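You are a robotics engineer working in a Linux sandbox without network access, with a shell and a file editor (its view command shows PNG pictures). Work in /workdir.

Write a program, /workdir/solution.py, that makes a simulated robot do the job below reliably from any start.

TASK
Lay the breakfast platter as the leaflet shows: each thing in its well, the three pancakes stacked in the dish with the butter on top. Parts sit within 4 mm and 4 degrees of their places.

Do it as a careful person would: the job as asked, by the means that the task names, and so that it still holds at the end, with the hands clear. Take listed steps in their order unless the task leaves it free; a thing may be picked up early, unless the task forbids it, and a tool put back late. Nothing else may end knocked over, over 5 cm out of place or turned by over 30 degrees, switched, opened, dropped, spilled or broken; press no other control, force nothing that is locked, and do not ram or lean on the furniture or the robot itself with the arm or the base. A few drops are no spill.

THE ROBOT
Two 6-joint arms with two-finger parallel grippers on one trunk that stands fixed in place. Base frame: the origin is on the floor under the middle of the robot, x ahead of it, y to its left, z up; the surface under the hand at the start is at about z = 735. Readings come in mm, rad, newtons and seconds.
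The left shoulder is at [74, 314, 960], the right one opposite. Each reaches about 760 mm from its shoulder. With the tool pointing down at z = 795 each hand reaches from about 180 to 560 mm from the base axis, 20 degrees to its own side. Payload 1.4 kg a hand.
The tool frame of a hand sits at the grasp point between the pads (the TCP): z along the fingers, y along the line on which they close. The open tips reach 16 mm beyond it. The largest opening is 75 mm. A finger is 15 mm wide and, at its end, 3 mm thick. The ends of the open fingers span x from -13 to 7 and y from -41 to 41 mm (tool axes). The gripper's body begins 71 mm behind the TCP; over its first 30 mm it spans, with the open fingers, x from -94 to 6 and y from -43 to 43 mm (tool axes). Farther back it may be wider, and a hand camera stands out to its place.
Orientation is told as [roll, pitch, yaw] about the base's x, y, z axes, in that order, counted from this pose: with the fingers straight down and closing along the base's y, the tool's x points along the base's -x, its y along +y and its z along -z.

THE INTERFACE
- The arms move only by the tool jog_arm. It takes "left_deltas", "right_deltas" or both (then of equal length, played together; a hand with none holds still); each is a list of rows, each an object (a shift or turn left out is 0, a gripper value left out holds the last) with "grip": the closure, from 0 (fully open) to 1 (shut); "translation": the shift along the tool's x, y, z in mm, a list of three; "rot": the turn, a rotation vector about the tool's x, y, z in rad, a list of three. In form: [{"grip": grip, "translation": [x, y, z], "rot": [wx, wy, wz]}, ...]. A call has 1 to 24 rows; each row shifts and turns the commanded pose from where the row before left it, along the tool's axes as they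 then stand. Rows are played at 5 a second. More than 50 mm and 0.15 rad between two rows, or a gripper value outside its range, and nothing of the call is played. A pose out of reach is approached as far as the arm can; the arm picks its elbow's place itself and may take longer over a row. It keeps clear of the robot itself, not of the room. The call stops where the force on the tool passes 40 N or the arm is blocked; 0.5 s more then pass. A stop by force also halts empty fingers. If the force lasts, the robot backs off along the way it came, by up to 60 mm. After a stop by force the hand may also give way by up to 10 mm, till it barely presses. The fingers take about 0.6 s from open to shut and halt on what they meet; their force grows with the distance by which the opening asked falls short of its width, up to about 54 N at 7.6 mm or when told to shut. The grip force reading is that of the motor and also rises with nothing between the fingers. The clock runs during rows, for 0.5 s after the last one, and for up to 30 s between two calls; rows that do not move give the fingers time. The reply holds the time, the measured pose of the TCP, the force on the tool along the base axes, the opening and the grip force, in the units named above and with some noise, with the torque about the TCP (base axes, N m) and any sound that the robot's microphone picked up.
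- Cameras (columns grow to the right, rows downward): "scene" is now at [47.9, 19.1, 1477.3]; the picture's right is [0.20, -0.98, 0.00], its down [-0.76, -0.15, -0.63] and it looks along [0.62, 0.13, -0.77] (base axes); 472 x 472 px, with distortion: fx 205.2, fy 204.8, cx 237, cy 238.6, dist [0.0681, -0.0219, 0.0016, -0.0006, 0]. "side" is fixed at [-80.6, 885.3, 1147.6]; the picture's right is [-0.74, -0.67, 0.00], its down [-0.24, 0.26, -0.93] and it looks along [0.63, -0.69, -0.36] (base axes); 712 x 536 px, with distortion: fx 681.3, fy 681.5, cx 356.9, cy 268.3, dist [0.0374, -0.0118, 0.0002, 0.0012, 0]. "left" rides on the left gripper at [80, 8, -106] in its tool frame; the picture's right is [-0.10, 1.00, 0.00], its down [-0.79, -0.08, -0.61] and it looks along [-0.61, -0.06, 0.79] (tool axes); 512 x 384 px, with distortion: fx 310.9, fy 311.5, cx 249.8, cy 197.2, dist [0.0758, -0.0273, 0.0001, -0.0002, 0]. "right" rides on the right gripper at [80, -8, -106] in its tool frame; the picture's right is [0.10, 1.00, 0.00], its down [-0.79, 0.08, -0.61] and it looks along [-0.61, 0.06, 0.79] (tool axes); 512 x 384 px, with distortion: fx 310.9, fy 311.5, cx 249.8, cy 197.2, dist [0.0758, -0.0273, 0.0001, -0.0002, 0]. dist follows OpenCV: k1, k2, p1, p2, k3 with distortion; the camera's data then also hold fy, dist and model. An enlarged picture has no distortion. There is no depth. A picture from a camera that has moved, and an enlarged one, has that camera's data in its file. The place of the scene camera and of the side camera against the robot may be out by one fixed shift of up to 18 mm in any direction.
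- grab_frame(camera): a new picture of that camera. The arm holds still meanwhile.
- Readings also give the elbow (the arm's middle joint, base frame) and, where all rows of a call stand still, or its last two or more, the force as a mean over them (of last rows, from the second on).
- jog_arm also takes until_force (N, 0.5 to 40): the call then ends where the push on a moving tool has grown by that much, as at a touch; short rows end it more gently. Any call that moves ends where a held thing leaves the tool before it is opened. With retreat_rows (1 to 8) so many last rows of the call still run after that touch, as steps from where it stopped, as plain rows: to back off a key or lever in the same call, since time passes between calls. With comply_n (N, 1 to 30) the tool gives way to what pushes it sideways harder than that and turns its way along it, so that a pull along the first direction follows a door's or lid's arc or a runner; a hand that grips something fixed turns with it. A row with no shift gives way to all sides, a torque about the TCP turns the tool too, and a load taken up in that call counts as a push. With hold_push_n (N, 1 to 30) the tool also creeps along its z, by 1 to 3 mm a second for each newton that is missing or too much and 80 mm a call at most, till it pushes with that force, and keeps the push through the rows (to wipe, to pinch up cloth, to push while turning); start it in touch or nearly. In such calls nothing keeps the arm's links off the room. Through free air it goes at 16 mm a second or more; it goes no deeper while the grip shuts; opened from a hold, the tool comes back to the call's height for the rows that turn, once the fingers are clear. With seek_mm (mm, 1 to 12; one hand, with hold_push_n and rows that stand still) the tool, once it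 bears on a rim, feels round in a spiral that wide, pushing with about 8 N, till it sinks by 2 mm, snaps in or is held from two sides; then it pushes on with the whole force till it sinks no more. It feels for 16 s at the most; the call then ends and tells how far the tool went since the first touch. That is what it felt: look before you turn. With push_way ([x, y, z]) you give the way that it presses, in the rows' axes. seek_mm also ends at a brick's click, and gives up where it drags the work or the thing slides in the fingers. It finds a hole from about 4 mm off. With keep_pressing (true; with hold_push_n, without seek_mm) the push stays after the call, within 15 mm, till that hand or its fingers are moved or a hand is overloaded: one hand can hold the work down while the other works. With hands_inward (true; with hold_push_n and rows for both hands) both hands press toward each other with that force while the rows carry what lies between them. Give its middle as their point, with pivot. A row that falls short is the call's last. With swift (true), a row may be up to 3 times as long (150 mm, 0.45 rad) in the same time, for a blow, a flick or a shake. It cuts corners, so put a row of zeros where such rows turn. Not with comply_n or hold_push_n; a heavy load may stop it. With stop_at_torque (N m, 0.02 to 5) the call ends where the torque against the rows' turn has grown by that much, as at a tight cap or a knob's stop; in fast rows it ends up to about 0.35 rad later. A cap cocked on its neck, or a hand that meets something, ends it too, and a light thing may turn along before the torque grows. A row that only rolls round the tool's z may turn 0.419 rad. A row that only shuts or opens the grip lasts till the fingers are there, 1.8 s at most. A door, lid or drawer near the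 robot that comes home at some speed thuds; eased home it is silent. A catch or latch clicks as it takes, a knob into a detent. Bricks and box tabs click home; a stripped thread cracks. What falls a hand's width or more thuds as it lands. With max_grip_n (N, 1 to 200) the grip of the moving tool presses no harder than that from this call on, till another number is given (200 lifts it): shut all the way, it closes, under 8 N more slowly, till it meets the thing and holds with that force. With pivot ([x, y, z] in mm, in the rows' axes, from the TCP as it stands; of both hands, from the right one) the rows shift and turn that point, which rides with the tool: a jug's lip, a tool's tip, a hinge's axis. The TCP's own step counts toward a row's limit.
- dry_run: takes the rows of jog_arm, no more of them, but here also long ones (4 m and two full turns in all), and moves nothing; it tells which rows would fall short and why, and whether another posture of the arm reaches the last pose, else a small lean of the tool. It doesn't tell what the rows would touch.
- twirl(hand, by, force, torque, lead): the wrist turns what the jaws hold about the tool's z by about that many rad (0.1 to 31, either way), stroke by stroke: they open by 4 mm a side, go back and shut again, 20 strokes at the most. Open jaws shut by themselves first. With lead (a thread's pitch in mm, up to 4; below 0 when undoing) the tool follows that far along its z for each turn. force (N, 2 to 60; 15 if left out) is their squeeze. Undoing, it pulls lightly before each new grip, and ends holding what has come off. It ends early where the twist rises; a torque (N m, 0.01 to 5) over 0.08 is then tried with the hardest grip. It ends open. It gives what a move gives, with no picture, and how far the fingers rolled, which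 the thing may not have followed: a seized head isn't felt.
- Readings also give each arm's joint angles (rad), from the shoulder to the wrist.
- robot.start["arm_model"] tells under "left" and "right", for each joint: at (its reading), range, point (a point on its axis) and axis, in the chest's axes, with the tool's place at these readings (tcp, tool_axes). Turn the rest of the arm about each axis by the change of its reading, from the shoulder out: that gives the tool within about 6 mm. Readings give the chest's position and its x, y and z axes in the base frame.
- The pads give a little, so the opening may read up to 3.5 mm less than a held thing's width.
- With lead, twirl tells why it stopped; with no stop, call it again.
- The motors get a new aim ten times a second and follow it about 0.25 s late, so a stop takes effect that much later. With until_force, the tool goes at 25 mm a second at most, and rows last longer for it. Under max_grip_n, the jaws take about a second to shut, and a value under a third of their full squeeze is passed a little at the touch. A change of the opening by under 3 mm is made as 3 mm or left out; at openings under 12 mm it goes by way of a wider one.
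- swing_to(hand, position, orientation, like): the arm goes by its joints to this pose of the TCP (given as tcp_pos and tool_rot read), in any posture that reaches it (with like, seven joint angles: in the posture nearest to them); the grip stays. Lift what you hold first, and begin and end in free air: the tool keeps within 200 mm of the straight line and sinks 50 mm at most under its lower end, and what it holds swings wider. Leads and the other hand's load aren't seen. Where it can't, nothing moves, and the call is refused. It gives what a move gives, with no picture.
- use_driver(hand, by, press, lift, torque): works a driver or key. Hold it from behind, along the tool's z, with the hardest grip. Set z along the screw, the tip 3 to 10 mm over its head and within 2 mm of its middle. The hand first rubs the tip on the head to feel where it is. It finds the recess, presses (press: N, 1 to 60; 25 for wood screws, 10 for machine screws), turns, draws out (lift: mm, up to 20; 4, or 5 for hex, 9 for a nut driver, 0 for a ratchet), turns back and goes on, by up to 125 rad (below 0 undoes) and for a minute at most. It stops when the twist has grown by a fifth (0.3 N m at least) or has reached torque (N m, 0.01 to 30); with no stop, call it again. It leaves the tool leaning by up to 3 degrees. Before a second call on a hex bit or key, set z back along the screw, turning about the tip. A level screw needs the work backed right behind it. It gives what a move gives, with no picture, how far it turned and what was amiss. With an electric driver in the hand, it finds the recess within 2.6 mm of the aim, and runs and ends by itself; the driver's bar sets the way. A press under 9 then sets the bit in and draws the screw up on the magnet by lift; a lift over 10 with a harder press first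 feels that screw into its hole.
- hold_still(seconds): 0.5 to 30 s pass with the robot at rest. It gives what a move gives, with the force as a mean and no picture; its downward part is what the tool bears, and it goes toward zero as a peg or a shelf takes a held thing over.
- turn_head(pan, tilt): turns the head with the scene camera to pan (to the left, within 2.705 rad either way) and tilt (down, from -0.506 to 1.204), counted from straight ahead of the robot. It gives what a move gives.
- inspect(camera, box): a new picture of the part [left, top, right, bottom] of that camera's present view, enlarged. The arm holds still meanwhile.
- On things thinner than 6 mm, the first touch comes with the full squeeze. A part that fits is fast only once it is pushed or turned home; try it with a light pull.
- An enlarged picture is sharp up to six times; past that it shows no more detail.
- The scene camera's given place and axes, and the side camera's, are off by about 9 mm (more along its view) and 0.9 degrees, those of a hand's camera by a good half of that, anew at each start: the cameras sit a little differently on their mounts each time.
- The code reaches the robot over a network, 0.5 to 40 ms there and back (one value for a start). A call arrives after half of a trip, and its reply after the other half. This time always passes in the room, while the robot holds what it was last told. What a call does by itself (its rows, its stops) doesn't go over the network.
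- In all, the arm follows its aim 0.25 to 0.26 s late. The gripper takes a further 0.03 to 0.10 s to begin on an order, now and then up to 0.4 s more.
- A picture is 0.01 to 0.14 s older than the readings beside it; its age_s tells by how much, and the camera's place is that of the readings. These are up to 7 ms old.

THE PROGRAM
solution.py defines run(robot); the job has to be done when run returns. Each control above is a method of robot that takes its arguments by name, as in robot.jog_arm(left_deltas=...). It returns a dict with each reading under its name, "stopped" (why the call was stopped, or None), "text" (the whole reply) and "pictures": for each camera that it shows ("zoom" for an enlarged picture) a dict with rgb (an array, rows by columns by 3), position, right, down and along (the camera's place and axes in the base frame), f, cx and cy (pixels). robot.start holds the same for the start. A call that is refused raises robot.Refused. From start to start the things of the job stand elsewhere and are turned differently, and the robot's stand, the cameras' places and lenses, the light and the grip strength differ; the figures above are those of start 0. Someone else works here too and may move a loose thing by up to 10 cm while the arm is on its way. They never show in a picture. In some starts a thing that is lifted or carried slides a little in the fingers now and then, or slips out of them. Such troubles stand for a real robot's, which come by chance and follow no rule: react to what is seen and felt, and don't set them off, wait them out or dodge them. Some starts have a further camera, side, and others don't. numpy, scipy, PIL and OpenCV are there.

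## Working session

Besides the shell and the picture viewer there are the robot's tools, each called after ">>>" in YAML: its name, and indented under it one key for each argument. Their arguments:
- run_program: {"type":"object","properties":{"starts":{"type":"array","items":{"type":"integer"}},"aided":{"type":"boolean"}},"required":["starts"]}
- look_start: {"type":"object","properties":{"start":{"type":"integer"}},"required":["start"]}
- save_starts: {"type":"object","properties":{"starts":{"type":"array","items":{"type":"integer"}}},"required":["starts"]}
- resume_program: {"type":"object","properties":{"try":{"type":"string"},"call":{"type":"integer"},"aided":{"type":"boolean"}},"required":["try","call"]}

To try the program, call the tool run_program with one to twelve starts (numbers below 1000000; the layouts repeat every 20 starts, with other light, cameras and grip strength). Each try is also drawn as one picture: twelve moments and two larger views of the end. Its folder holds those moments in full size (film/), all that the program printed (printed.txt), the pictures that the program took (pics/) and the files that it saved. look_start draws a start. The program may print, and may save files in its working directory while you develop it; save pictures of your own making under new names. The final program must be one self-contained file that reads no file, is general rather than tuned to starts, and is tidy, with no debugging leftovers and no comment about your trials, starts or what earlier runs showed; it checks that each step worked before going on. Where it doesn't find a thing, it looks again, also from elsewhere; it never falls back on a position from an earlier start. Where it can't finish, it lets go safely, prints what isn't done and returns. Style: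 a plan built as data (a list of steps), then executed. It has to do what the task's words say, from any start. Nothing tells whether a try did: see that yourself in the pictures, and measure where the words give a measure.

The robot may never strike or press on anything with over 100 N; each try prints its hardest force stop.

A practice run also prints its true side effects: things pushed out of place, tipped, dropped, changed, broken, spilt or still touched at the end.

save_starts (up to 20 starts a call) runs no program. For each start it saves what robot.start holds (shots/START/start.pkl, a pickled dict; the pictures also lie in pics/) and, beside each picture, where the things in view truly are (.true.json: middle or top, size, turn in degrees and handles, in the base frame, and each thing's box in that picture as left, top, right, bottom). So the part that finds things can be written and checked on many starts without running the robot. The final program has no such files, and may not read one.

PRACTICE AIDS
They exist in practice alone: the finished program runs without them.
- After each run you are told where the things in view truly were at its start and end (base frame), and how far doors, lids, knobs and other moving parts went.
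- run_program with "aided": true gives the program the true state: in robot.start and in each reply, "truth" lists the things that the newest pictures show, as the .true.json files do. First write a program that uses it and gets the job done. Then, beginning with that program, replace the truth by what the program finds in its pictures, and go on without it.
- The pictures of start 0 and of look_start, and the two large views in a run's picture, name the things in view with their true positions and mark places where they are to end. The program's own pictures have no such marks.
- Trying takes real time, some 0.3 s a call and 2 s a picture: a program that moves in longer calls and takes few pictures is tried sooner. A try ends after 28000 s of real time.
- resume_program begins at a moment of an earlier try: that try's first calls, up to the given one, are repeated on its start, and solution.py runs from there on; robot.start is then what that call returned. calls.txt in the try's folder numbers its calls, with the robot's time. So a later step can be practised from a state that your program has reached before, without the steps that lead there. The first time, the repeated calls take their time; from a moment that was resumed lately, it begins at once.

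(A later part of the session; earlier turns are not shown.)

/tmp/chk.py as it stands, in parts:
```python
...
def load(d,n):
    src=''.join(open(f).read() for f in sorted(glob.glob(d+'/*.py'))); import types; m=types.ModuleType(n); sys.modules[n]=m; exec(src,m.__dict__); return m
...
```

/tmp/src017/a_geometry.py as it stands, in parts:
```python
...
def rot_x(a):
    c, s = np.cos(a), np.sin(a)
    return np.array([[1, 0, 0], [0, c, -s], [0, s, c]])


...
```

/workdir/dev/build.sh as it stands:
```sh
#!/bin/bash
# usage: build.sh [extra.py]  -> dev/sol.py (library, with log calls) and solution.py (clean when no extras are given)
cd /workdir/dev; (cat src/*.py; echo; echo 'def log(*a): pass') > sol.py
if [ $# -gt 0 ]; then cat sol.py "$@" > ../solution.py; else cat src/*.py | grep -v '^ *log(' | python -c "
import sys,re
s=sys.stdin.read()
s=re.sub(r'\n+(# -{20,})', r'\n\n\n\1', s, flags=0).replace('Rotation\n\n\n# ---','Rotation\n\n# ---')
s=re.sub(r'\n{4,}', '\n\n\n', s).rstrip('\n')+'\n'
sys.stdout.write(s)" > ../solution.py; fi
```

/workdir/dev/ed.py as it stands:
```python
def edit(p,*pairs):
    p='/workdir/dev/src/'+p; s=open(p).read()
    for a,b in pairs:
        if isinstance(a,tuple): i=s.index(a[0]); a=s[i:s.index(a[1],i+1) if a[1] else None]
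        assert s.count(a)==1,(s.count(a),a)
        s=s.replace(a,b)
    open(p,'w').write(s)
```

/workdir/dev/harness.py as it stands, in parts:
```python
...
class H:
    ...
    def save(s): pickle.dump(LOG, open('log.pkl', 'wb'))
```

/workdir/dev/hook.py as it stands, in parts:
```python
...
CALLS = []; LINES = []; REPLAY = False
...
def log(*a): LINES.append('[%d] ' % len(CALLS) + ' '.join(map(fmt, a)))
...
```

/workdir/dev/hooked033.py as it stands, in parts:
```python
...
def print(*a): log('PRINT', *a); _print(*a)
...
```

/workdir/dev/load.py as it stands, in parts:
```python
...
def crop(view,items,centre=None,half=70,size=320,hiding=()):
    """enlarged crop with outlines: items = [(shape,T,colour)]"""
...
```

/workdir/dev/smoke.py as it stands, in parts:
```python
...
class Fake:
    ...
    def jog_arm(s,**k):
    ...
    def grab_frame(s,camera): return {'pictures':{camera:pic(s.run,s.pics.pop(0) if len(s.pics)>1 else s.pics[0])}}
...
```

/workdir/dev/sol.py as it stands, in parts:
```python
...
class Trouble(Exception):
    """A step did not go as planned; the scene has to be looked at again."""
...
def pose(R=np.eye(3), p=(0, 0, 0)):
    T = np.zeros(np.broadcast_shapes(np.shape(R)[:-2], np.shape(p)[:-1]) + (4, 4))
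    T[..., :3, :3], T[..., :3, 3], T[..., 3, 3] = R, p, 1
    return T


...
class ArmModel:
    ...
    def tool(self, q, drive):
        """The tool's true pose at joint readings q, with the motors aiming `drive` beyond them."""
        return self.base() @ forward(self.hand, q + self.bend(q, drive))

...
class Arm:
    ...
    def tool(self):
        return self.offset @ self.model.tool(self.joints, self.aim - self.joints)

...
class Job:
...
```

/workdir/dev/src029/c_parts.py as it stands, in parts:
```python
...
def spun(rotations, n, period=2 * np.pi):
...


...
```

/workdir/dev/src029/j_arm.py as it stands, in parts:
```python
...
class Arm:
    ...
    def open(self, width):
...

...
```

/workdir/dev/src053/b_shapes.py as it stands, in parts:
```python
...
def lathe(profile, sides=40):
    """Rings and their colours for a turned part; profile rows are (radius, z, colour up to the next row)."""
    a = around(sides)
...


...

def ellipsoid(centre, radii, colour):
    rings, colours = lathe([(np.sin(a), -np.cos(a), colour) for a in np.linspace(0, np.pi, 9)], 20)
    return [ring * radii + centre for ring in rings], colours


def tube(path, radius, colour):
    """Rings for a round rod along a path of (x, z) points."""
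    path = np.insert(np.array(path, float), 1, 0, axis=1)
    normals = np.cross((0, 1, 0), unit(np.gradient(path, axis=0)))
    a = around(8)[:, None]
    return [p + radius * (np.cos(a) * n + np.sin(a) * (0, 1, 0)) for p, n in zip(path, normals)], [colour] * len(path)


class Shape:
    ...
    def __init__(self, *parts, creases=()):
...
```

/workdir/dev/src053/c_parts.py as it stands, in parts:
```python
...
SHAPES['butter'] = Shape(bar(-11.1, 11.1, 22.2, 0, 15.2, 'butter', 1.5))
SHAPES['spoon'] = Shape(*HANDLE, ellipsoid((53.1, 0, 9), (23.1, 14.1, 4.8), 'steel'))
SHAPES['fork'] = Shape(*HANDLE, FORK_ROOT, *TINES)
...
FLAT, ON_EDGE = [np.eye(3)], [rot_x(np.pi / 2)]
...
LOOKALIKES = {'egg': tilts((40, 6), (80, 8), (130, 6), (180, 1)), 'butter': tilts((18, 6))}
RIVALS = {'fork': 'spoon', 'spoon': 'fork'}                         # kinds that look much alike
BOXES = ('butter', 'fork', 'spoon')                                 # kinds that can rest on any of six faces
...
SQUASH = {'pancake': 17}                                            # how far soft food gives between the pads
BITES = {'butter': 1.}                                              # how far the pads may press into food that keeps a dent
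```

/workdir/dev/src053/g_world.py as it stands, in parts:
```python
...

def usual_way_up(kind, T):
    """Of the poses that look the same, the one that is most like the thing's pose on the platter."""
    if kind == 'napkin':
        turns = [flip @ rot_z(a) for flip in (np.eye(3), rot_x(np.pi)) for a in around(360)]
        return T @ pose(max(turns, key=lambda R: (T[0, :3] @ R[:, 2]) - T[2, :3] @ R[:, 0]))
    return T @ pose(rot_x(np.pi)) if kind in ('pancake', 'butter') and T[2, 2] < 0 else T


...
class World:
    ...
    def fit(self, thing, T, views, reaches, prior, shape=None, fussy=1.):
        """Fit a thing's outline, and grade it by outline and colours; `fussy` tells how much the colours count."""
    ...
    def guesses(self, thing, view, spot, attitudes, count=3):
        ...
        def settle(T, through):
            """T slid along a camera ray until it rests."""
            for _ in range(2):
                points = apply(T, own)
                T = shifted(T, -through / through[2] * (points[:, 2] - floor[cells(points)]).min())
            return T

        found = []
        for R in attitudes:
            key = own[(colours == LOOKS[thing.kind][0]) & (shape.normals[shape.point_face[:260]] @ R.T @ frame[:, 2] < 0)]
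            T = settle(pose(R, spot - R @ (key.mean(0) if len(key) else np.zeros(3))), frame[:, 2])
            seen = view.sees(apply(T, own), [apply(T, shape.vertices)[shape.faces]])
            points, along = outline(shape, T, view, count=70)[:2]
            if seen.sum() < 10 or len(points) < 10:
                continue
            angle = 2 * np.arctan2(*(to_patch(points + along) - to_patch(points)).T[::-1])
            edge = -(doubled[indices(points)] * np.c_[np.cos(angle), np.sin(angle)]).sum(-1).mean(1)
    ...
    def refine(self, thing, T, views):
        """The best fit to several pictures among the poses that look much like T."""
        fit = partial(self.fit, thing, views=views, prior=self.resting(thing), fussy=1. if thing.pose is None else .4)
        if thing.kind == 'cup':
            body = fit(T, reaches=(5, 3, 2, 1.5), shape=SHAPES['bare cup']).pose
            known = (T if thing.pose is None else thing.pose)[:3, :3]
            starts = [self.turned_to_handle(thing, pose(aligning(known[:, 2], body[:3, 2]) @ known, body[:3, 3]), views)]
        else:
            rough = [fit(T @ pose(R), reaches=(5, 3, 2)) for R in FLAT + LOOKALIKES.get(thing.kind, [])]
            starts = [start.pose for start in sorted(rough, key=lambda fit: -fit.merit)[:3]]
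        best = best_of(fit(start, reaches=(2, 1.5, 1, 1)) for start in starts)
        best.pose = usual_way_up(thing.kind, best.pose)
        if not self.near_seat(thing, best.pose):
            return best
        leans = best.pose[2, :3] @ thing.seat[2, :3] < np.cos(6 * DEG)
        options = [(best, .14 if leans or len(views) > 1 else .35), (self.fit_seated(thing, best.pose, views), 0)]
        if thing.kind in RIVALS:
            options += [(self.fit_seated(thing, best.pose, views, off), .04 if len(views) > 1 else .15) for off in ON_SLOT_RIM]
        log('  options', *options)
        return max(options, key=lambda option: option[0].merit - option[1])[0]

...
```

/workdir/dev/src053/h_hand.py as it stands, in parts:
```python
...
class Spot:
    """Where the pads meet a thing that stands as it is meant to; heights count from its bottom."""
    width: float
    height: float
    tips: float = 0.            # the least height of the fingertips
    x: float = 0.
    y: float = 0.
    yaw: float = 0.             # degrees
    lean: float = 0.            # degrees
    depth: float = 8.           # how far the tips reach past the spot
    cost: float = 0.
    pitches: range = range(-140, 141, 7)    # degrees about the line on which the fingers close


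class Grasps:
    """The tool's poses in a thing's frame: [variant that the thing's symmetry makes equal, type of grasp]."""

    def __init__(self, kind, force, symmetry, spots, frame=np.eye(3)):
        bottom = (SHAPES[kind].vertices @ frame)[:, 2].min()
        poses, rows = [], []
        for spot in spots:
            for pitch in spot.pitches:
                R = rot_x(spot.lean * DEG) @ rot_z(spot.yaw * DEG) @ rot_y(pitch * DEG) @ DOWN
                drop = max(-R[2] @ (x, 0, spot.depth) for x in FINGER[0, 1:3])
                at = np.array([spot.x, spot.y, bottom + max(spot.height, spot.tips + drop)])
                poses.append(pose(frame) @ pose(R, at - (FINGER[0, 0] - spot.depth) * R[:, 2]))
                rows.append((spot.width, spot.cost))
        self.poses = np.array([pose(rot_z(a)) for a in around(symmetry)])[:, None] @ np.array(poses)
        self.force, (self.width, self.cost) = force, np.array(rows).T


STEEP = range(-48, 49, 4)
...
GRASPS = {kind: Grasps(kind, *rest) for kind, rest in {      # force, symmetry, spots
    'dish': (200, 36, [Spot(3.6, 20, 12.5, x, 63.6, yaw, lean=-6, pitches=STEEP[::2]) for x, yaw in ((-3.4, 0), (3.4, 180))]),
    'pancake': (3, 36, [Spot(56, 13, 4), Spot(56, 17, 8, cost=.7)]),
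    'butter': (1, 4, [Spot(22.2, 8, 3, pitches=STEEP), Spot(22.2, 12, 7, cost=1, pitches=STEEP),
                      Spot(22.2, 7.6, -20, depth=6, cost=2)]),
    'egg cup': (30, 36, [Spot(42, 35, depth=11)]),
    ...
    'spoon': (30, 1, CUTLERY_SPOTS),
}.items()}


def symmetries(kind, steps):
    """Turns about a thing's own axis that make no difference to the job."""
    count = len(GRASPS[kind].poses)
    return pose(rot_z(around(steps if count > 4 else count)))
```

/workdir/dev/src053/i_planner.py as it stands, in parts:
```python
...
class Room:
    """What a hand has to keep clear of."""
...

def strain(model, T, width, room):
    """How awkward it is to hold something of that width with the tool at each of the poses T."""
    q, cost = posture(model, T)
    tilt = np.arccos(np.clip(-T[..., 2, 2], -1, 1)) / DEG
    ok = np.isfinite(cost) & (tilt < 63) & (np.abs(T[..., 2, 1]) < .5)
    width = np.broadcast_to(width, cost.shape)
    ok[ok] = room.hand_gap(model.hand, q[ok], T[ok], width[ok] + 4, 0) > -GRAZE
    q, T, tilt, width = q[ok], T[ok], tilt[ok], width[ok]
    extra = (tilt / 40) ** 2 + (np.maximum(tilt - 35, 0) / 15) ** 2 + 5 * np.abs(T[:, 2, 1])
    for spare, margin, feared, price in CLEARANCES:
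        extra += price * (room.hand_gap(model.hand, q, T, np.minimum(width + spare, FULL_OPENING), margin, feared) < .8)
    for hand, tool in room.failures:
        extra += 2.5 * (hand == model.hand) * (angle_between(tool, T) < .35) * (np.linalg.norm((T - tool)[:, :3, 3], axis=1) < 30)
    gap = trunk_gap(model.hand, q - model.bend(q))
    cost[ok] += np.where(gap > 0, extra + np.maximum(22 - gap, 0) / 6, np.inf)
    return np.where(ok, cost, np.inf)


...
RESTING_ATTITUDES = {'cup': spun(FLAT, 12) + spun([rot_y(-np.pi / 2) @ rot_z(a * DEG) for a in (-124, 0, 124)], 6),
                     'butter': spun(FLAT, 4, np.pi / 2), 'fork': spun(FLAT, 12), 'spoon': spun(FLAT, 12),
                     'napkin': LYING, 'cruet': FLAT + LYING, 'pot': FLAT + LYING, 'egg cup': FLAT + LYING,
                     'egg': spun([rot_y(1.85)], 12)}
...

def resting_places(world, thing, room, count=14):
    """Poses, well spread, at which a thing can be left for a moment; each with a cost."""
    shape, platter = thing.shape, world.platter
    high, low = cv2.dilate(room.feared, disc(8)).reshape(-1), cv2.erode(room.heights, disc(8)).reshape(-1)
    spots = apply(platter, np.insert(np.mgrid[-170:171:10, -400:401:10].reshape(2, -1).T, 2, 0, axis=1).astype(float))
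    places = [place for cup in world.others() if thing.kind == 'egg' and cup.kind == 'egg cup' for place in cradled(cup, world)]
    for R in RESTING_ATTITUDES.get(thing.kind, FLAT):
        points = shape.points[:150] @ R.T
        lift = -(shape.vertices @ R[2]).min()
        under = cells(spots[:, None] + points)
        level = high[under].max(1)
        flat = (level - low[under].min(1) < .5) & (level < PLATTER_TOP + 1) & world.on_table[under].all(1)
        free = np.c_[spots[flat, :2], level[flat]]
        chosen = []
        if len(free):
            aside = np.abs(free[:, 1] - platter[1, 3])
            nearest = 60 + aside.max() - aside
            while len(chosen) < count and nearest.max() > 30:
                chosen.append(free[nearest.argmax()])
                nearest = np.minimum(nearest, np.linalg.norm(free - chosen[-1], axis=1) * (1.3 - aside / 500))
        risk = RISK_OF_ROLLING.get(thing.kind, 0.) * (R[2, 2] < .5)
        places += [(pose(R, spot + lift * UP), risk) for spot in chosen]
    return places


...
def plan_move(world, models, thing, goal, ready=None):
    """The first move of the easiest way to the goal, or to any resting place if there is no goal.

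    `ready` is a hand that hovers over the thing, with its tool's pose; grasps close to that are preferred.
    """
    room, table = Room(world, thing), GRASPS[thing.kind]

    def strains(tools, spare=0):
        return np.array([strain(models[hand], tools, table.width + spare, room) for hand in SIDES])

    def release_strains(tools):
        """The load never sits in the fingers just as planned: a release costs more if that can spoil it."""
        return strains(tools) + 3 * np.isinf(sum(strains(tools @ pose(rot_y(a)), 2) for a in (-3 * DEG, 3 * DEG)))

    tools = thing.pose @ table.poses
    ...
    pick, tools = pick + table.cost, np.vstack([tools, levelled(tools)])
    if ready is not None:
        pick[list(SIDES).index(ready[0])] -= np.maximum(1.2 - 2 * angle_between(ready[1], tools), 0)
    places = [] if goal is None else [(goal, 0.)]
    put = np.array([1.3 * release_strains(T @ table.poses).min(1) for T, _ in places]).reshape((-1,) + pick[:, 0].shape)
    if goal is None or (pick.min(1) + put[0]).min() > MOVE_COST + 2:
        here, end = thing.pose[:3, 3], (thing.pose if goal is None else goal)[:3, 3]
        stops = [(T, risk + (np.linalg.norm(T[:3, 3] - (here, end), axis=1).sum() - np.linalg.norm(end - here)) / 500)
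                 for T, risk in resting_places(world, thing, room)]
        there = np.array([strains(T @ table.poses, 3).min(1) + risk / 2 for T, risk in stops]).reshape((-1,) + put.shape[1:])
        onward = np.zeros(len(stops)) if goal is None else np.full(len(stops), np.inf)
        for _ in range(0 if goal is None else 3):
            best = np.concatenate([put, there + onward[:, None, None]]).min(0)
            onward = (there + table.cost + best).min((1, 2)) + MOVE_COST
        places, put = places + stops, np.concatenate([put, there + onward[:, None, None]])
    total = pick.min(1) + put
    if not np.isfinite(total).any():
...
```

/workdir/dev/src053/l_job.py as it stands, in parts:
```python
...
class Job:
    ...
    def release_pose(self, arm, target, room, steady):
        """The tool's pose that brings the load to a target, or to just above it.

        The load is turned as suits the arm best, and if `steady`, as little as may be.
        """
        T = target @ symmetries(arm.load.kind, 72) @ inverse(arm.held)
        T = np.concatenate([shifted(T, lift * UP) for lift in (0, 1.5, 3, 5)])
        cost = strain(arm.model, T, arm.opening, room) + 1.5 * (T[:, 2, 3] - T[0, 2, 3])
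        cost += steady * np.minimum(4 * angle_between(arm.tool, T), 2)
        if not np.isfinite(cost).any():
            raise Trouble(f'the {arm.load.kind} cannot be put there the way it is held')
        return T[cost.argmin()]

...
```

```bash
cd /workdir && cat > solution.py <<'EOF'
from collections import Counter
def run(robot):
    def j(rows, f):
        r = robot.jog_arm(left_deltas=rows, max_grip_n=f)
        return r['left_opening'], r['left_finger_force']
    g = lambda w: {'grip': 1 - w / 75}
    R = []
    for rep in range(400):
        j([g((65, 69, 74, 63)[rep % 4])], 200)
        R.append(j([g(49), {}], 200))
    print(sorted(Counter(round(o) for o, f in R).items()))
    print(sorted(Counter(round(2 * f) / 2 for o, f in R).items()))
    print(sorted(R)[:6], sorted(R)[-6:], R[:12], R[-12:])
    j([g(74)], 200)
EOF
```

```text
(no output)
```

>>> resume_program:
  try: "053_start144"
  call: 100

```text
start 144: the program ran to its end; ended at 1007 s after 801 calls; force stops 0; side effects: none; picture: runs/058_start144/film.png
truly, at the start (base frame, mm): breakfast platter middle [365.0, 75.0, 742.0], turned -90.0 degrees; blue pancake dish middle [433.0, 445.0, 756.0], turned -90.0 degrees; mini pancake middle [311.0, 506.0, 755.0], turned 139.0 degrees; mini pancake middle [300.0, 385.0, 755.0], turned -20.0 degrees; mini pancake middle [198.0, 413.0, 755.0], turned -3.0 degrees; butter cube middle [195.0, 308.0, 750.0], turned -170.0 degrees; white egg cup middle [380.0, 305.0, 762.0], turned -102.0 degrees; boiled egg middle [299.0, 272.0, 767.0], turned 45.0 degrees; blue coffee cup middle [454.0, -164.0, 772.0], turned -21.0 degrees; corked syrup cruet middle [580.0, -318.0, 756.0], turned -79.0 degrees; white jam pot middle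 [404.0, -386.0, 761.0], turned -141.0 degrees; jam pot lid middle [309.0, -307.0, 756.0], turned 40.0 degrees; rolled red napkin middle [306.0, -175.0, 759.0], turned -98.0 degrees; dessert fork middle [274.0, -234.0, 751.0], turned -85.0 degrees; egg spoon middle [211.0, -399.0, 751.0], turned 176.0 degrees; green prep board middle [345.0, 403.0, 746.0], turned -90.0 degrees
truly, at the end (base frame, mm): breakfast platter middle [365.0, 75.0, 742.0], turned -90.0 degrees; blue pancake dish middle [324.0, 76.0, 758.0], turned -84.0 degrees; mini pancake middle [311.0, 507.0, 755.0], turned 139.0 degrees; mini pancake middle [297.0, 385.0, 755.0], turned -22.0 degrees; mini pancake middle [198.0, 414.0, 755.0], turned -3.0 degrees; butter cube middle [195.0, 309.0, 750.0], turned -170.0 degrees; white egg cup middle [380.0, 306.0, 762.0], turned -102.0 degrees; boiled egg middle [299.0, 272.0, 767.0], turned 45.0 degrees; blue coffee cup middle [454.0, -164.0, 772.0], turned -21.0 degrees; corked syrup cruet middle [580.0, -318.0, 756.0], turned -79.0 degrees; white jam pot middle [404.0, -386.0, 761.0], turned -141.0 degrees; jam pot lid middle [309.0, -307.0, 756.0], turned 40.0 degrees; rolled red napkin middle [306.0, -175.0, 759.0], turned -98.0 degrees; dessert fork middle [274.0, -234.0, 751.0], turned -85.0 degrees; egg spoon middle [211.0, -399.0, 751.0], turned 176.0 degrees; green prep board middle [345.0, 404.0, 746.0], turned -90.0 degrees
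[(41, 1), (46, 5), (47, 91), (48, 262), (49, 41)]
[(0.0, 3), (0.5, 13), (1.0, 82), (1.5, 136), (2.0, 107), (2.5, 30), (3.0, 12), (3.5, 8), (4.0, 3), (4.5, 4), (5.0, 1), (9.5, 1)]
[(40.9, 9.4), (46.2, 4.8), (46.5, 2.1), (46.5, 4.4), (46.5, 4.4), (46.5, 4.6)] [(49.0, 0.6), (49.0, 0.9), (49.0, 1.1), (49.0, 1.5), (49.0, 2.4), (49.3, 0.6)] [(47.6, 3.7), (48.4, 3.2), (47.3, 4.2), (46.8, 3.5), (46.8, 4.4), (47.0, 3.3), (46.8, 3.1), (46.2, 4.8), (46.5, 4.4), (47.0, 3.9), (47.6, 3.3), (46.5, 4.4)] [(47.9, 1.4), (47.3, 2.6), (47.9, 1.4), (48.2, 1.2), (47.9, 1.9), (47.3, 1.7), (47.9, 0.9), (47.6, 1.0), (47.9, 1.7), (47.6, 0.9), (48.2, 0.9), (47.6, 1.8)]
```

```bash
cd /workdir && cp dev/clean053.py solution.py && ls runs/053_start147/pics | grep png | tail -32 | tr '\n' ' '; echo; ls runs/053_start145/pics | grep png | tail -32 | tr '\n' ' '; python - <<'EOF'
import glob
from PIL import Image, ImageDraw
tiles=[]
for r in ('147','145'):
    ps=sorted([p for p in glob.glob(f'/workdir/runs/053_start{r}/pics/*.png') if 'zoom' not in p and 'scene' not in p],key=lambda p:int(p.split('/')[-1].split('_')[0]))
    for p in ps[-4:]:
        im=Image.open(p).convert('RGB'); ImageDraw.Draw(im).text((3,3),r+' '+p.split('/')[-1],fill='yellow'); tiles.append(im)
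sh=Image.new('RGB',(512*4,384*2))
for i,t in enumerate(tiles): sh.paste(t,(512*(i%4),384*(i//4)))
sh.save('/workdir/pics/side_cut.png')
EOF
```

```text
856_zoom.png 857_zoom.png 859_right.png 861_right.png 865_right.png 867_right.png 869_zoom.png 870_zoom.png 871_zoom.png 872_zoom.png 873_zoom.png 874_zoom.png 876_right.png 878_right.png 882_right.png 884_right.png 886_zoom.png 887_zoom.png 888_zoom.png 889_zoom.png 890_zoom.png 891_zoom.png 893_right.png 896_right.png 898_zoom.png 899_zoom.png 900_zoom.png 901_zoom.png 902_zoom.png 903_zoom.png 905_right.png 907_right.png 
953_right.png 955_right.png 957_zoom.png 958_zoom.png 959_zoom.png 960_zoom.png 961_zoom.png 962_zoom.png 963_zoom.png 964_zoom.png 965_zoom.png 966_zoom.png 967_zoom.png 968_zoom.png 971_right.png 973_right.png 976_zoom.png 977_zoom.png 978_zoom.png 979_zoom.png 980_zoom.png 981_zoom.png 984_right.png 986_right.png 988_zoom.png 989_zoom.png 990_zoom.png 991_zoom.png 992_zoom.png 993_zoom.png 996_right.png 998_right.png 
```

View /workdir/pics/side_cut.png

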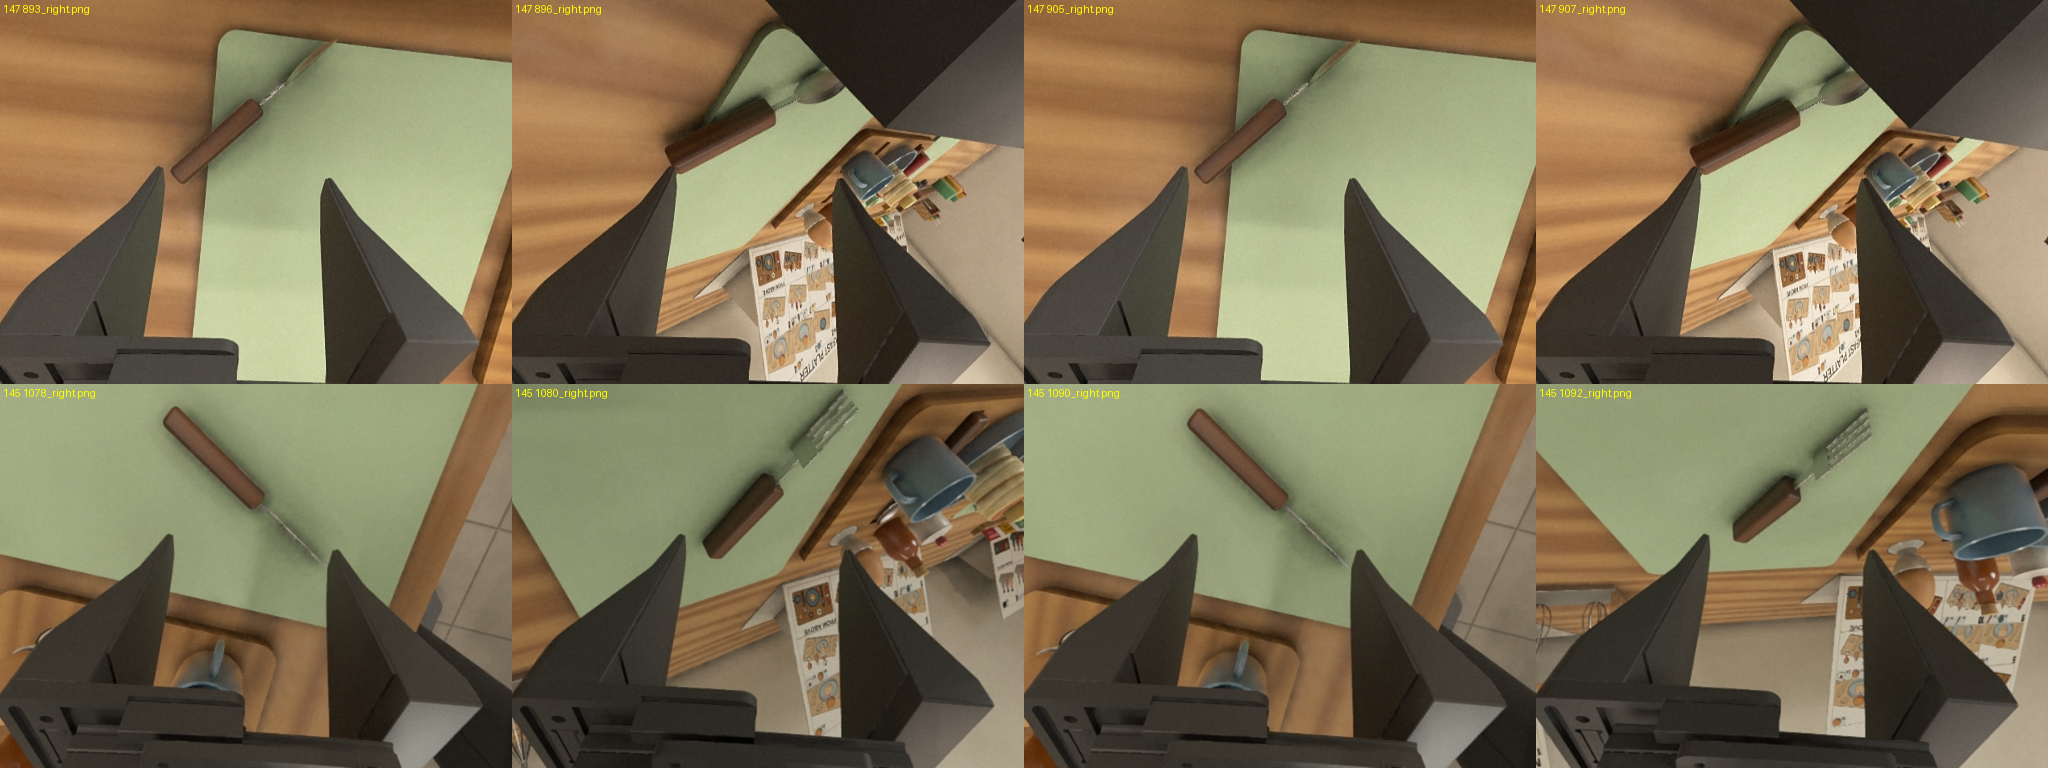

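```bash
cd /workdir && python - <<'EOF'
from PIL import Image
a=Image.open('runs/053_start147/pics/893_right.png').convert('RGB').crop((160,20,360,200)).resize((800,720),Image.LANCZOS)
b=Image.open('runs/053_start145/pics/1078_right.png').convert('RGB').crop((150,10,350,190)).resize((800,720),Image.LANCZOS)
sh=Image.new('RGB',(1600,720)); sh.paste(a,(0,0)); sh.paste(b,(800,0)); sh.save('pics/side_cut2.png')
EOF
grep -n "" runs/053_start147/calls.txt | tail -2; ls runs/053_start147/pics | grep zoom.png | sed 's/_zoom.png//' | sort -n | awk 'NR%6==1' | tr '\n' ' '; echo;  ls runs/053_start145/pics | grep zoom.png | sed 's/_zoom.png//' | sort -n | awk 'NR%6==1' | tr '\n' ' '; echo; awk '$4=="inspect"{print $1}' runs/053_start147/calls.txt | awk 'NR%6==1' | tr '\n' ' '; echo; awk '$4=="inspect"{print $1}' runs/053_start145/calls.txt | awk 'NR%6==1' | tr '\n' ' '; cat shots/0/*scene*.true.json shots/0/pics/*scene*.true.json 2>/dev/null | python -c "
import sys,json
d=json.load(sys.stdin)
for t in (d if isinstance(d,list) else d.get('things',d)):
    if 'spoon' in str(t) or 'fork' in str(t): print(t)"
```

```text
849:849 1797.2 s jog_arm
850:850 1798.2 s jog_arm
005 091 386 570 585 603 640 657 702 719 736 754 771 789 800 817 834 852 869 886 898 
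005 418 786 908 920 932 945 957 963 976 988 1002 1015 1027 1033 1045 1057 1070 1082 1094 1100 
4 70 341 517 532 549 585 602 645 662 679 696 713 730 741 758 775 792 809 826 837 
4 373 728 847 859 871 883 895 901 914 926 939 952 964 970 982 994 1006 1018 1030 1036 {'name': 'dessert fork', 'centre': [388.0, -172.0, 751.0], 'size': [20.0, 152.0, 16.0], 'yaw': -91.0, 'tilt': 0, 'foot_top_z': [743.0, 759.0], 'box': [303, 285, 311, 327]}
{'name': 'egg spoon', 'centre': [385.0, -228.0, 751.0], 'size': [28.0, 152.0, 16.0], 'yaw': -95.0, 'tilt': 0, 'foot_top_z': [743.0, 759.0], 'box': [319, 289, 328, 332]}
```

View /workdir/pics/side_cut2.png

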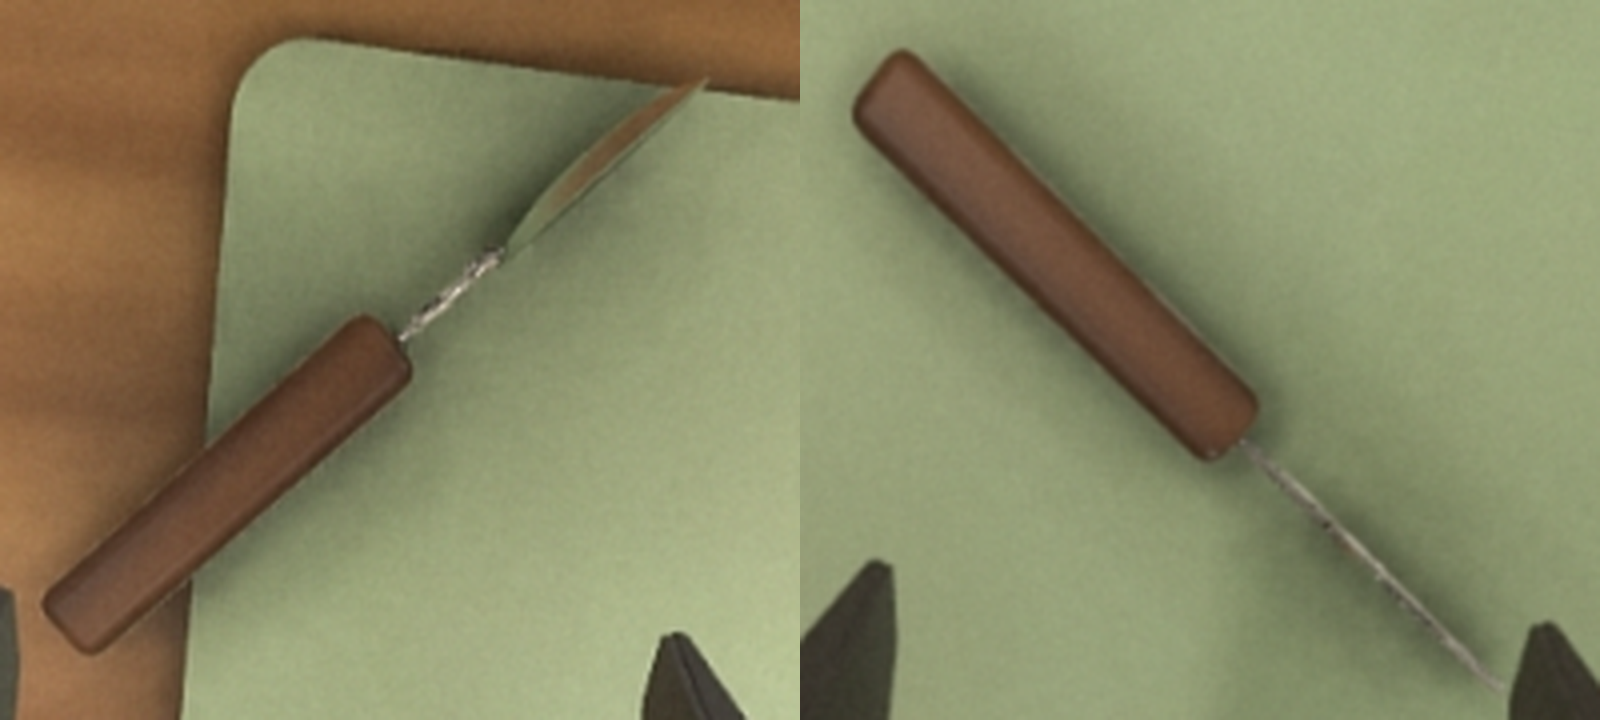

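```bash
cd /workdir/dev && cat src/a_geometry.py | sed -n 1,119p; cat ed.py; grep -n "class Fit" -A28 src/d_vision.py; grep -n "WELL_DEPTH =\|SLOTS =" -A2 src/e_platter.py
```

```text
"""Lay the breakfast platter as its leaflet shows.

The platter serves as a calibration target for the head camera and for both arms. Each thing is
found by its colour, measured by fitting its outline, carried (by way of a resting place where one
grasp cannot do it), set down, and measured again. Lengths are in mm, angles in rad.
"""
import copy
from contextlib import suppress
from dataclasses import dataclass, field, replace
from functools import cached_property, partial
from itertools import product

import cv2
import numpy as np
from scipy.spatial.transform import Rotation

# ---------------------------------------------------------------- geometry

UP = np.array([0., 0., 1.])
DOWN = np.diag([-1., 1., -1.])      # tool axes with the fingers pointing down
DEG = np.pi / 180


class Trouble(Exception):
    """A step did not go as planned; the scene has to be looked at again."""


class Hopeless(Trouble):
    """Trying again at once would not help."""


def turn(vector):
    return cv2.Rodrigues(np.array(vector, float))[0]


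def rot(axis, a):
    """The rotation about the x, y or z axis (0, 1, 2), for an angle or any array of them."""
    i, j = (axis + 1) % 3, (axis + 2) % 3
    R = np.zeros(np.shape(a) + (3, 3))
    R[..., axis, axis] = 1
    R[..., i, i] = R[..., j, j] = np.cos(a)
    R[..., j, i], R[..., i, j] = np.sin(a), -np.sin(a)
    return R


rot_x, rot_y, rot_z = (partial(rot, axis) for axis in range(3))


def turn_of(R):
    return Rotation.from_matrix(R[..., :3, :3]).as_rotvec()


def pose(R=np.eye(3), p=(0, 0, 0)):
    T = np.zeros(np.broadcast_shapes(np.shape(R)[:-2], np.shape(p)[:-1]) + (4, 4))
    T[..., :3, :3], T[..., :3, 3], T[..., 3, 3] = R, p, 1
    return T


def inverse(T):
    return pose(T[:3, :3].T, -T[:3, :3].T @ T[:3, 3])


def apply(T, points):
    return points @ np.swapaxes(T[..., :3, :3], -1, -2) + (T[:3, 3] if T.ndim == 2 else T[..., None, :3, 3])


def shifted(T, by):
    T = T.copy()
    T[..., :3, 3] += by
    return T


def twisted(T, x, about):
    """T moved by x[:3] and turned by x[3:] about a point, along the world's axes."""
    R = turn(x[3:])
    return pose(R, about - R @ about + x[:3]) @ T


def twist_between(A, B, about):
    """The x for which twisted(A, x, about) is B."""
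    D = B @ inverse(A)
    return np.r_[apply(D, about) - about, turn_of(D)]


def unit(v):
    return v / (np.linalg.norm(v, axis=-1, keepdims=True) + 1e-12)


def aligning(a, b):
    """The smallest rotation that takes direction a to direction b."""
    axis = np.cross(a, b)
    return turn(unit(axis + (1e-9, 0, 0)) * np.arctan2(np.linalg.norm(axis), np.dot(a, b)))


def angle_between(A, B):
    return np.arccos(np.clip(((A[..., :3, :3] * B[..., :3, :3]).sum((-1, -2)) - 1) / 2, -1, 1))


def heading(T):
    return np.arctan2(T[1, 0], T[0, 0])


def wrap(a, period=2 * np.pi):
    return (a + period / 2) % period - period / 2


def around(n):
    return np.arange(n) * 2 * np.pi / n


def tilts(*rings):
    """Rotations that lean the z axis; each ring is (degrees, number of directions)."""
    return [turn(deg * DEG * np.array([np.cos(a), np.sin(a), 0])) for deg, n in rings for a in around(n)]


def spun(rotations, n, period=2 * np.pi):
    """Each rotation in n headings."""
    return [rot_z(a) @ R for a in np.arange(n) * period / n for R in rotations]

def edit(p,*pairs):
    p='/workdir/dev/src/'+p; s=open(p).read()
    for a,b in pairs:
        if isinstance(a,tuple): i=s.index(a[0]); a=s[i:s.index(a[1],i+1) if a[1] else None]
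        assert s.count(a)==1,(s.count(a),a)
        s=s.replace(a,b)
    open(p,'w').write(s)
137:class Fit:
138-    pose: np.ndarray
139-    information: np.ndarray     # inverse covariance of a twist about the pose's origin
140-    match: list                 # for each view, the share of the edges in sight that were found
141-    sight: list                 # for each view, the share of the edges that are in sight
142-    closeness: float            # 1 if every edge lies exactly on the picture's
143-    contrast: float             # how strong the picture's edges are where the model's lie
144-    colour: float = 0.          # of a thing: how well its colours agree, 0 to 1
145-    grade: float = 0.           # of a thing: outline and colours together, 0 to 1
146-
147-    @property
148-    def merit(self):
149-        return self.grade + .5 * self.closeness
150-
151-
152-def fit_edges(T, views, edges_of, reaches, prior=None):
153-    """Move T until the model's edges lie on those of the pictures.
154-
155-    edges_of(T, view, reach) gives (points, directions, keys, share in sight);
156-    prior(T) gives weighted rows (A, b) of further equations A x = b for the twist x.
157-    """
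158-    shifts = np.zeros((len(views), 3))
159-    for reach in reaches:
160-        about, terms, sight = T[:3, 3], [], []
161-        for view, shift in zip(views, shifts):
162-            points, along, keys, share = edges_of(shifted(T, shift), view, reach)
163-            sight.append(share)
164-            if len(points) < 6:
165-                terms.append((np.zeros((1, 6)), np.zeros(1), np.zeros(1), np.ones(1)))
4:TABLE, BOARD_TOP, PLATTER_TOP, WELL_DEPTH = 735., 743., 750., 5.
5-PLATTER_HALF, BOARD_HALF = np.array([115., 180.]), np.array([165., 120.])
6-ROUND_WELLS = {'dish': (-40, 0, 56), 'pot': (74, 40, 24), 'cruet': (74, -42, 22),
--
8:SLOTS = {'napkin': (-20, 146, 67, 14), 'fork': (-28, 93, 78, 11.5), 'spoon': (-28, -88, 78, 11.5)}  # x, y, half sizes
9-
10-
```

```bash
cd /workdir/dev && grep -n "ellipsoid" src/*.py && python - <<'EOF'
import sys; sys.path.insert(0,'/workdir/dev')
from ed import edit
edit('b_shapes.py',(('def ellipsoid','def tube'),'''def bowl(centre, radii, colour):
    """Rings for the lower half of an ellipsoid."""
    rings, colours = lathe([(np.sin(a), -np.cos(a), colour) for a in np.linspace(0, np.pi / 2, 5)] + [(0, 0, '')], 20)
    return [ring * radii + centre for ring in rings], colours


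'''))
edit('c_parts.py',('ellipsoid((53.1','bowl((53.1'),
 ("BITES = {'butter': 1.}                                              #","BITES = {'butter': 1., 'pancake': 5.5}                              #"))
edit('g_world.py',
 ('''def usual_way_up(kind, T):''','''def on_edge(kind, T):
    """Which of its narrow sides a fork or spoon lies on, as 1 or -1; 0 if it lies flat, and for other kinds."""
    return int(np.sign(T[2, 1])) if kind in RIVALS and abs(T[2, 1]) > .6 else 0


def usual_way_up(kind, T):'''),
 ("kind in ('pancake', 'butter') and T[2, 2] < 0 else T","kind in BOXES + ('pancake',) and T[2, 2] < 0 and not on_edge(kind, T) else T"),
 ('''            rough = [fit(T @ pose(R), reaches=(5, 3, 2)) for R in FLAT + LOOKALIKES.get(thing.kind, [])]
''','''            turns = [rot_x(np.pi)] if on_edge(thing.kind, T) else LOOKALIKES.get(thing.kind, [])
            rough = [fit(T @ pose(R), reaches=(5, 3, 2)) for R in FLAT + turns]
'''))
edit('h_hand.py',
 ('''    def __init__(self, kind, force, symmetry, spots, frame=np.eye(3)):''','''    def __init__(self, kind, force, symmetry, spots, frame=np.eye(3), slant=.5):'''),
 ('''        self.force, (self.width, self.cost) = force, np.array(rows).T
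''','''        self.force, (self.width, self.cost) = force, np.array(rows).T
        self.slant = slant      # how steep the line may be on which the fingers close
'''),
 ("'pancake': (3, 36,","'pancake': (200, 36,"),
 ('''}.items()}
''','''}.items()}
# For cutlery that has fallen on either narrow side: by the upper half of the handle.
EDGE_SPOTS = [Spot(15.8, 13, 10, x, yaw=yaw, depth=4, cost=abs(x + 25) / 40, pitches=STEEP)
              for yaw in (0, 180) for x in (0, -25, -45, -67)]
EDGE_GRASPS = {side: Grasps('fork', 30, 1, EDGE_SPOTS, rot_x(-side * np.pi / 2), slant=.9) for side in (1, -1)}
'''))
edit('i_planner.py',
 ('def strain(model, T, width, room):','def strain(model, T, width, room, slant):'),
 ('(np.abs(T[..., 2, 1]) < .5)','(np.abs(T[..., 2, 1]) < slant)'),
 ('''def resting_places(world, thing, room, count=14):''','''def resting_places(world, thing, room, attitudes, count=14):'''),
 ('    for R in RESTING_ATTITUDES.get(thing.kind, FLAT):','    for R in attitudes:'),
 ('''    room, table = Room(world, thing), GRASPS[thing.kind]
''','''    room, table, attitudes = Room(world, thing), GRASPS[thing.kind], RESTING_ATTITUDES.get(thing.kind, FLAT)
    side = on_edge(thing.kind, thing.pose)
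    if side:        # set it down leaning so far that it falls flat
        table, attitudes, goal = EDGE_GRASPS[side], spun([rot_x(side * 35 * DEG)], 12), None
'''),
 ('table.width + spare, room) for hand in SIDES])','table.width + spare, room, table.slant) for hand in SIDES])'),
 ('resting_places(world, thing, room)]','resting_places(world, thing, room, attitudes)]'),
 ('''    width: float
    target''','''    width: float
    target'''))
edit('l_job.py',('strain(arm.model, T, arm.opening, room) +','strain(arm.model, T, arm.opening, room, max(abs(arm.tool[2, 1]), .9)) +'))
EOF
grep -n "strain(" src/*.py
```

```text
src/b_shapes.py:23:def ellipsoid(centre, radii, colour):
src/c_parts.py:40:SHAPES['spoon'] = Shape(*HANDLE, ellipsoid((53.1, 0, 9), (23.1, 14.1, 4.8), 'steel'))
src/i_planner.py:58:def strain(model, T, width, room, slant):
src/i_planner.py:156:        return np.array([strain(models[hand], tools, table.width + spare, room, table.slant) for hand in SIDES])
src/l_job.py:382:        cost = strain(arm.model, T, arm.opening, room, max(abs(arm.tool[2, 1]), .9)) + 1.5 * (T[:, 2, 3] - T[0, 2, 3])
```

```bash
cd /workdir/dev && python - <<'EOF'
import sys; sys.path.insert(0,'/workdir/dev')
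from ed import edit
edit('h_hand.py',
 (", frame=np.eye(3), slant=.5):",", frame=np.eye(3)):"),
 ("        self.slant = slant      # how steep the line may be on which the fingers close\n",
  "        self.slant = .9 if kind in RIVALS else .5       # the greatest slope of the line on which the fingers close\n"),
 (", slant=.9) for side",") for side"))
edit('l_job.py',('''        cost = strain(arm.model, T, arm.opening, room, max(abs(arm.tool[2, 1]), .9)) + 1.5 * (T[:, 2, 3] - T[0, 2, 3])
''','''        cost = strain(arm.model, T, arm.opening, room, GRASPS[arm.load.kind].slant) + 1.5 * (T[:, 2, 3] - T[0, 2, 3])
'''))
EOF
bash build.sh hook.py && python -c "
import sol as S, numpy as np
np.set_printoptions(precision=2,suppress=True)
g=S.EDGE_GRASPS[1]; print(g.poses.shape); print(S.pose(S.rot_x(np.pi/2))@g.poses[0,12+25]); print(S.pose(S.rot_x(35*S.DEG))@g.poses[0,12+25])"; sed -n 505,518p ../runs/053_start147/calls.txt | tr '\n' ';'; echo; sed -n 718,729p ../runs/053_start145/calls.txt | tr '\n' ';'
```

```text
(1, 200, 4, 4)
[[ -1.    0.    0.  -25. ]
 [  0.    1.    0.    0. ]
 [  0.    0.   -1.   16.3]
 [  0.    0.    0.    1. ]]
[[ -1.     0.     0.   -25.  ]
 [  0.     0.57  -0.82  13.35]
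 [  0.    -0.82  -0.57   9.35]
 [  0.     0.     0.     1.  ]]
505 1148.3 s jog_arm;506 1149.8 s jog_arm;507 1151.8 s jog_arm;508 1153.3 s jog_arm;509 1154.9 s jog_arm;510 1156.6 s jog_arm;511 1157.3 s jog_arm;512 1159.5 s jog_arm;513 1162.7 s jog_arm;514 1163.8 s jog_arm;515 1166.5 s jog_arm;516 1169.4 s jog_arm;517 1169.4 s inspect;518 1169.5 s inspect;
718 1524.8 s jog_arm;719 1526.4 s jog_arm;720 1527.9 s jog_arm;721 1530.4 s jog_arm;722 1531.2 s jog_arm;723 1533.1 s jog_arm;724 1537.2 s jog_arm;725 1538.3 s jog_arm;726 1540.8 s jog_arm;727 1545.7 s jog_arm;728 1545.7 s inspect;729 1545.7 s inspect;
```

>>> resume_program:
  try: "053_start147"
  call: 516
  aided: true

```text
start 147: the program ran to its end; ended at 1169 s after 0 calls; force stops 0; side effects: none; picture: runs/059_start147/film.png
truly, at the start (base frame, mm): breakfast platter middle [365.0, 75.0, 742.0], turned -90.0 degrees; blue pancake dish middle [458.0, 502.0, 756.0], turned 63.0 degrees; mini pancake middle [316.0, 481.0, 755.0], turned -90.0 degrees; mini pancake middle [316.0, 357.0, 755.0], turned 16.0 degrees; mini pancake middle [225.0, 447.0, 755.0], turned 175.0 degrees; butter cube middle [183.0, 286.0, 747.0], turned -173.0 degrees; white egg cup middle [387.0, 324.0, 762.0], turned -90.0 degrees; boiled egg middle [486.0, 265.0, 758.0], turned 165.0 degrees; blue coffee cup middle [472.0, -213.0, 772.0], turned -85.0 degrees; corked syrup cruet middle [447.0, -371.0, 788.0], turned 130.0 degrees; white jam pot middle [410.0, -297.0, 763.0], turned -180.0 degrees; jam pot lid middle [342.0, -377.0, 755.0], turned -116.0 degrees; rolled red napkin middle [344.0, -157.0, 759.0], turned 76.0 degrees; dessert fork middle [291.0, -221.0, 751.0], turned -91.0 degrees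; egg spoon middle [238.0, -318.0, 751.0], turned 24.0 degrees; green prep board middle [354.0, 407.0, 746.0], turned -90.0 degrees
truly, at the end (base frame, mm): breakfast platter middle [365.0, 75.0, 742.0], turned -90.0 degrees; blue pancake dish middle [324.0, 75.0, 758.0], turned 52.0 degrees; mini pancake middle [325.0, 75.0, 811.0], turned -78.0 degrees; mini pancake middle [325.0, 74.0, 763.0], turned 15.0 degrees; mini pancake middle [325.0, 74.0, 787.0], turned 168.0 degrees; butter cube middle [324.0, 74.0, 830.0], turned -90.0 degrees; white egg cup middle [426.0, -59.0, 764.0], turned 84.0 degrees; boiled egg middle [427.0, -59.0, 800.0], turned -6.0 degrees; blue coffee cup middle [301.0, -75.0, 774.0], turned -90.0 degrees; corked syrup cruet middle [439.0, 32.0, 790.0], turned 29.0 degrees; white jam pot middle [439.0, 114.0, 765.0], turned -76.0 degrees; jam pot lid middle [439.0, 113.0, 792.0], turned 24.0 degrees; rolled red napkin middle [343.0, 222.0, 761.0], turned 90.0 degrees; dessert fork middle [291.0, -221.0, 751.0], turned -91.0 degrees; egg spoon middle [238.0, -337.0, 755.0], turned 87.0 degrees; green prep board middle [354.0, 407.0, 746.0], turned -90.0 degrees
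Traceback (most recent call last):
  File "solution.py", line 2508, in run
    try: _run(Spy(robot))
         ~~~~^^^^^^^^^^^^
  File "solution.py", line 2472, in run
    job = Job(robot)
  File "solution.py", line 1915, in __init__
    self.arms = {hand: Arm(robot, hand) for hand in SIDES}
                       ~~~^^^^^^^^^^^^^
  File "solution.py", line 1639, in __init__
    self.model = ArmModel(hand, inverse(self.command) @ View(robot.start['pictures'][hand], hand).told)
                                                             ~~~~~~~~~~~~~~~~~~~~~~~^^^^^^
KeyError: 'left'
```

```bash
cd /workdir/dev && cat > resume.py <<'EOF'

# ---- dev: begin in the middle of an earlier try
_run2 = run
def run(robot):
    if 'left' not in (robot.start.get('pictures') or {}):
        pics = {c: robot.grab_frame(camera=c)['pictures'][c] for c in ('left', 'right', 'scene')}
        class R:
            start = dict(robot.start, pictures=pics); Refused = robot.Refused
            def __getattr__(s, n): return getattr(robot, n)
        return _run2(R())
    _run2(robot)
_w0 = Job.work_on
def _w1(s, step):
    if len(CALLS) > 450: raise Trouble('practice ends')
    _w0(s, step)
    for name, k, r in CALLS[::-1]:
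        t = [t for t in r.get('truth') or [] if step.kind in t['name']]
        if t: log('TRUTH', step.kind, t[0]['centre'], t[0]['yaw'], t[0]['tilt']); break
Job.work_on = _w1
EOF
bash build.sh hook.py resume.py
```

```text
(no output)
```

>>> resume_program:
  try: "053_start147"
  call: 516
  aided: true

```text
start 147: the program ran to its end; ended at 1478 s after 111 calls; force stops 0; side effects: none; picture: runs/060_start147/film.png
truly, at the start (base frame, mm): breakfast platter middle [365.0, 75.0, 742.0], turned -90.0 degrees; blue pancake dish middle [458.0, 502.0, 756.0], turned 63.0 degrees; mini pancake middle [316.0, 481.0, 755.0], turned -90.0 degrees; mini pancake middle [316.0, 357.0, 755.0], turned 16.0 degrees; mini pancake middle [225.0, 447.0, 755.0], turned 175.0 degrees; butter cube middle [183.0, 286.0, 747.0], turned -173.0 degrees; white egg cup middle [387.0, 324.0, 762.0], turned -90.0 degrees; boiled egg middle [486.0, 265.0, 758.0], turned 165.0 degrees; blue coffee cup middle [472.0, -213.0, 772.0], turned -85.0 degrees; corked syrup cruet middle [447.0, -371.0, 788.0], turned 130.0 degrees; white jam pot middle [410.0, -297.0, 763.0], turned -180.0 degrees; jam pot lid middle [342.0, -377.0, 755.0], turned -116.0 degrees; rolled red napkin middle [344.0, -157.0, 759.0], turned 76.0 degrees; dessert fork middle [291.0, -221.0, 751.0], turned -91.0 degrees; egg spoon middle [238.0, -318.0, 751.0], turned 24.0 degrees; green prep board middle [354.0, 407.0, 746.0], turned -90.0 degrees
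truly, at the end (base frame, mm): breakfast platter middle [365.0, 75.0, 742.0], turned -90.0 degrees; blue pancake dish middle [324.0, 75.0, 758.0], turned 52.0 degrees; mini pancake middle [325.0, 75.0, 811.0], turned -78.0 degrees; mini pancake middle [325.0, 74.0, 763.0], turned 15.0 degrees; mini pancake middle [325.0, 74.0, 787.0], turned 168.0 degrees; butter cube middle [324.0, 74.0, 830.0], turned -90.0 degrees; white egg cup middle [426.0, -59.0, 764.0], turned 84.0 degrees; boiled egg middle [427.0, -59.0, 800.0], turned -6.0 degrees; blue coffee cup middle [301.0, -75.0, 774.0], turned -90.0 degrees; corked syrup cruet middle [439.0, 32.0, 790.0], turned 29.0 degrees; white jam pot middle [439.0, 114.0, 765.0], turned -76.0 degrees; jam pot lid middle [439.0, 113.0, 792.0], turned 24.0 degrees; rolled red napkin middle [343.0, 222.0, 761.0], turned 90.0 degrees; dessert fork middle [291.0, -221.0, 751.0], turned -91.0 degrees; egg spoon middle [238.0, -337.0, 755.0], turned 87.0 degrees; green prep board middle [354.0, 407.0, 746.0], turned -90.0 degrees
Giving up: the right camera does not make out the platter
Not in its place: dish, pancake, pancake, pancake, butter, egg cup, cruet, pot, egg, lid, cup, napkin, spoon, fork
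```

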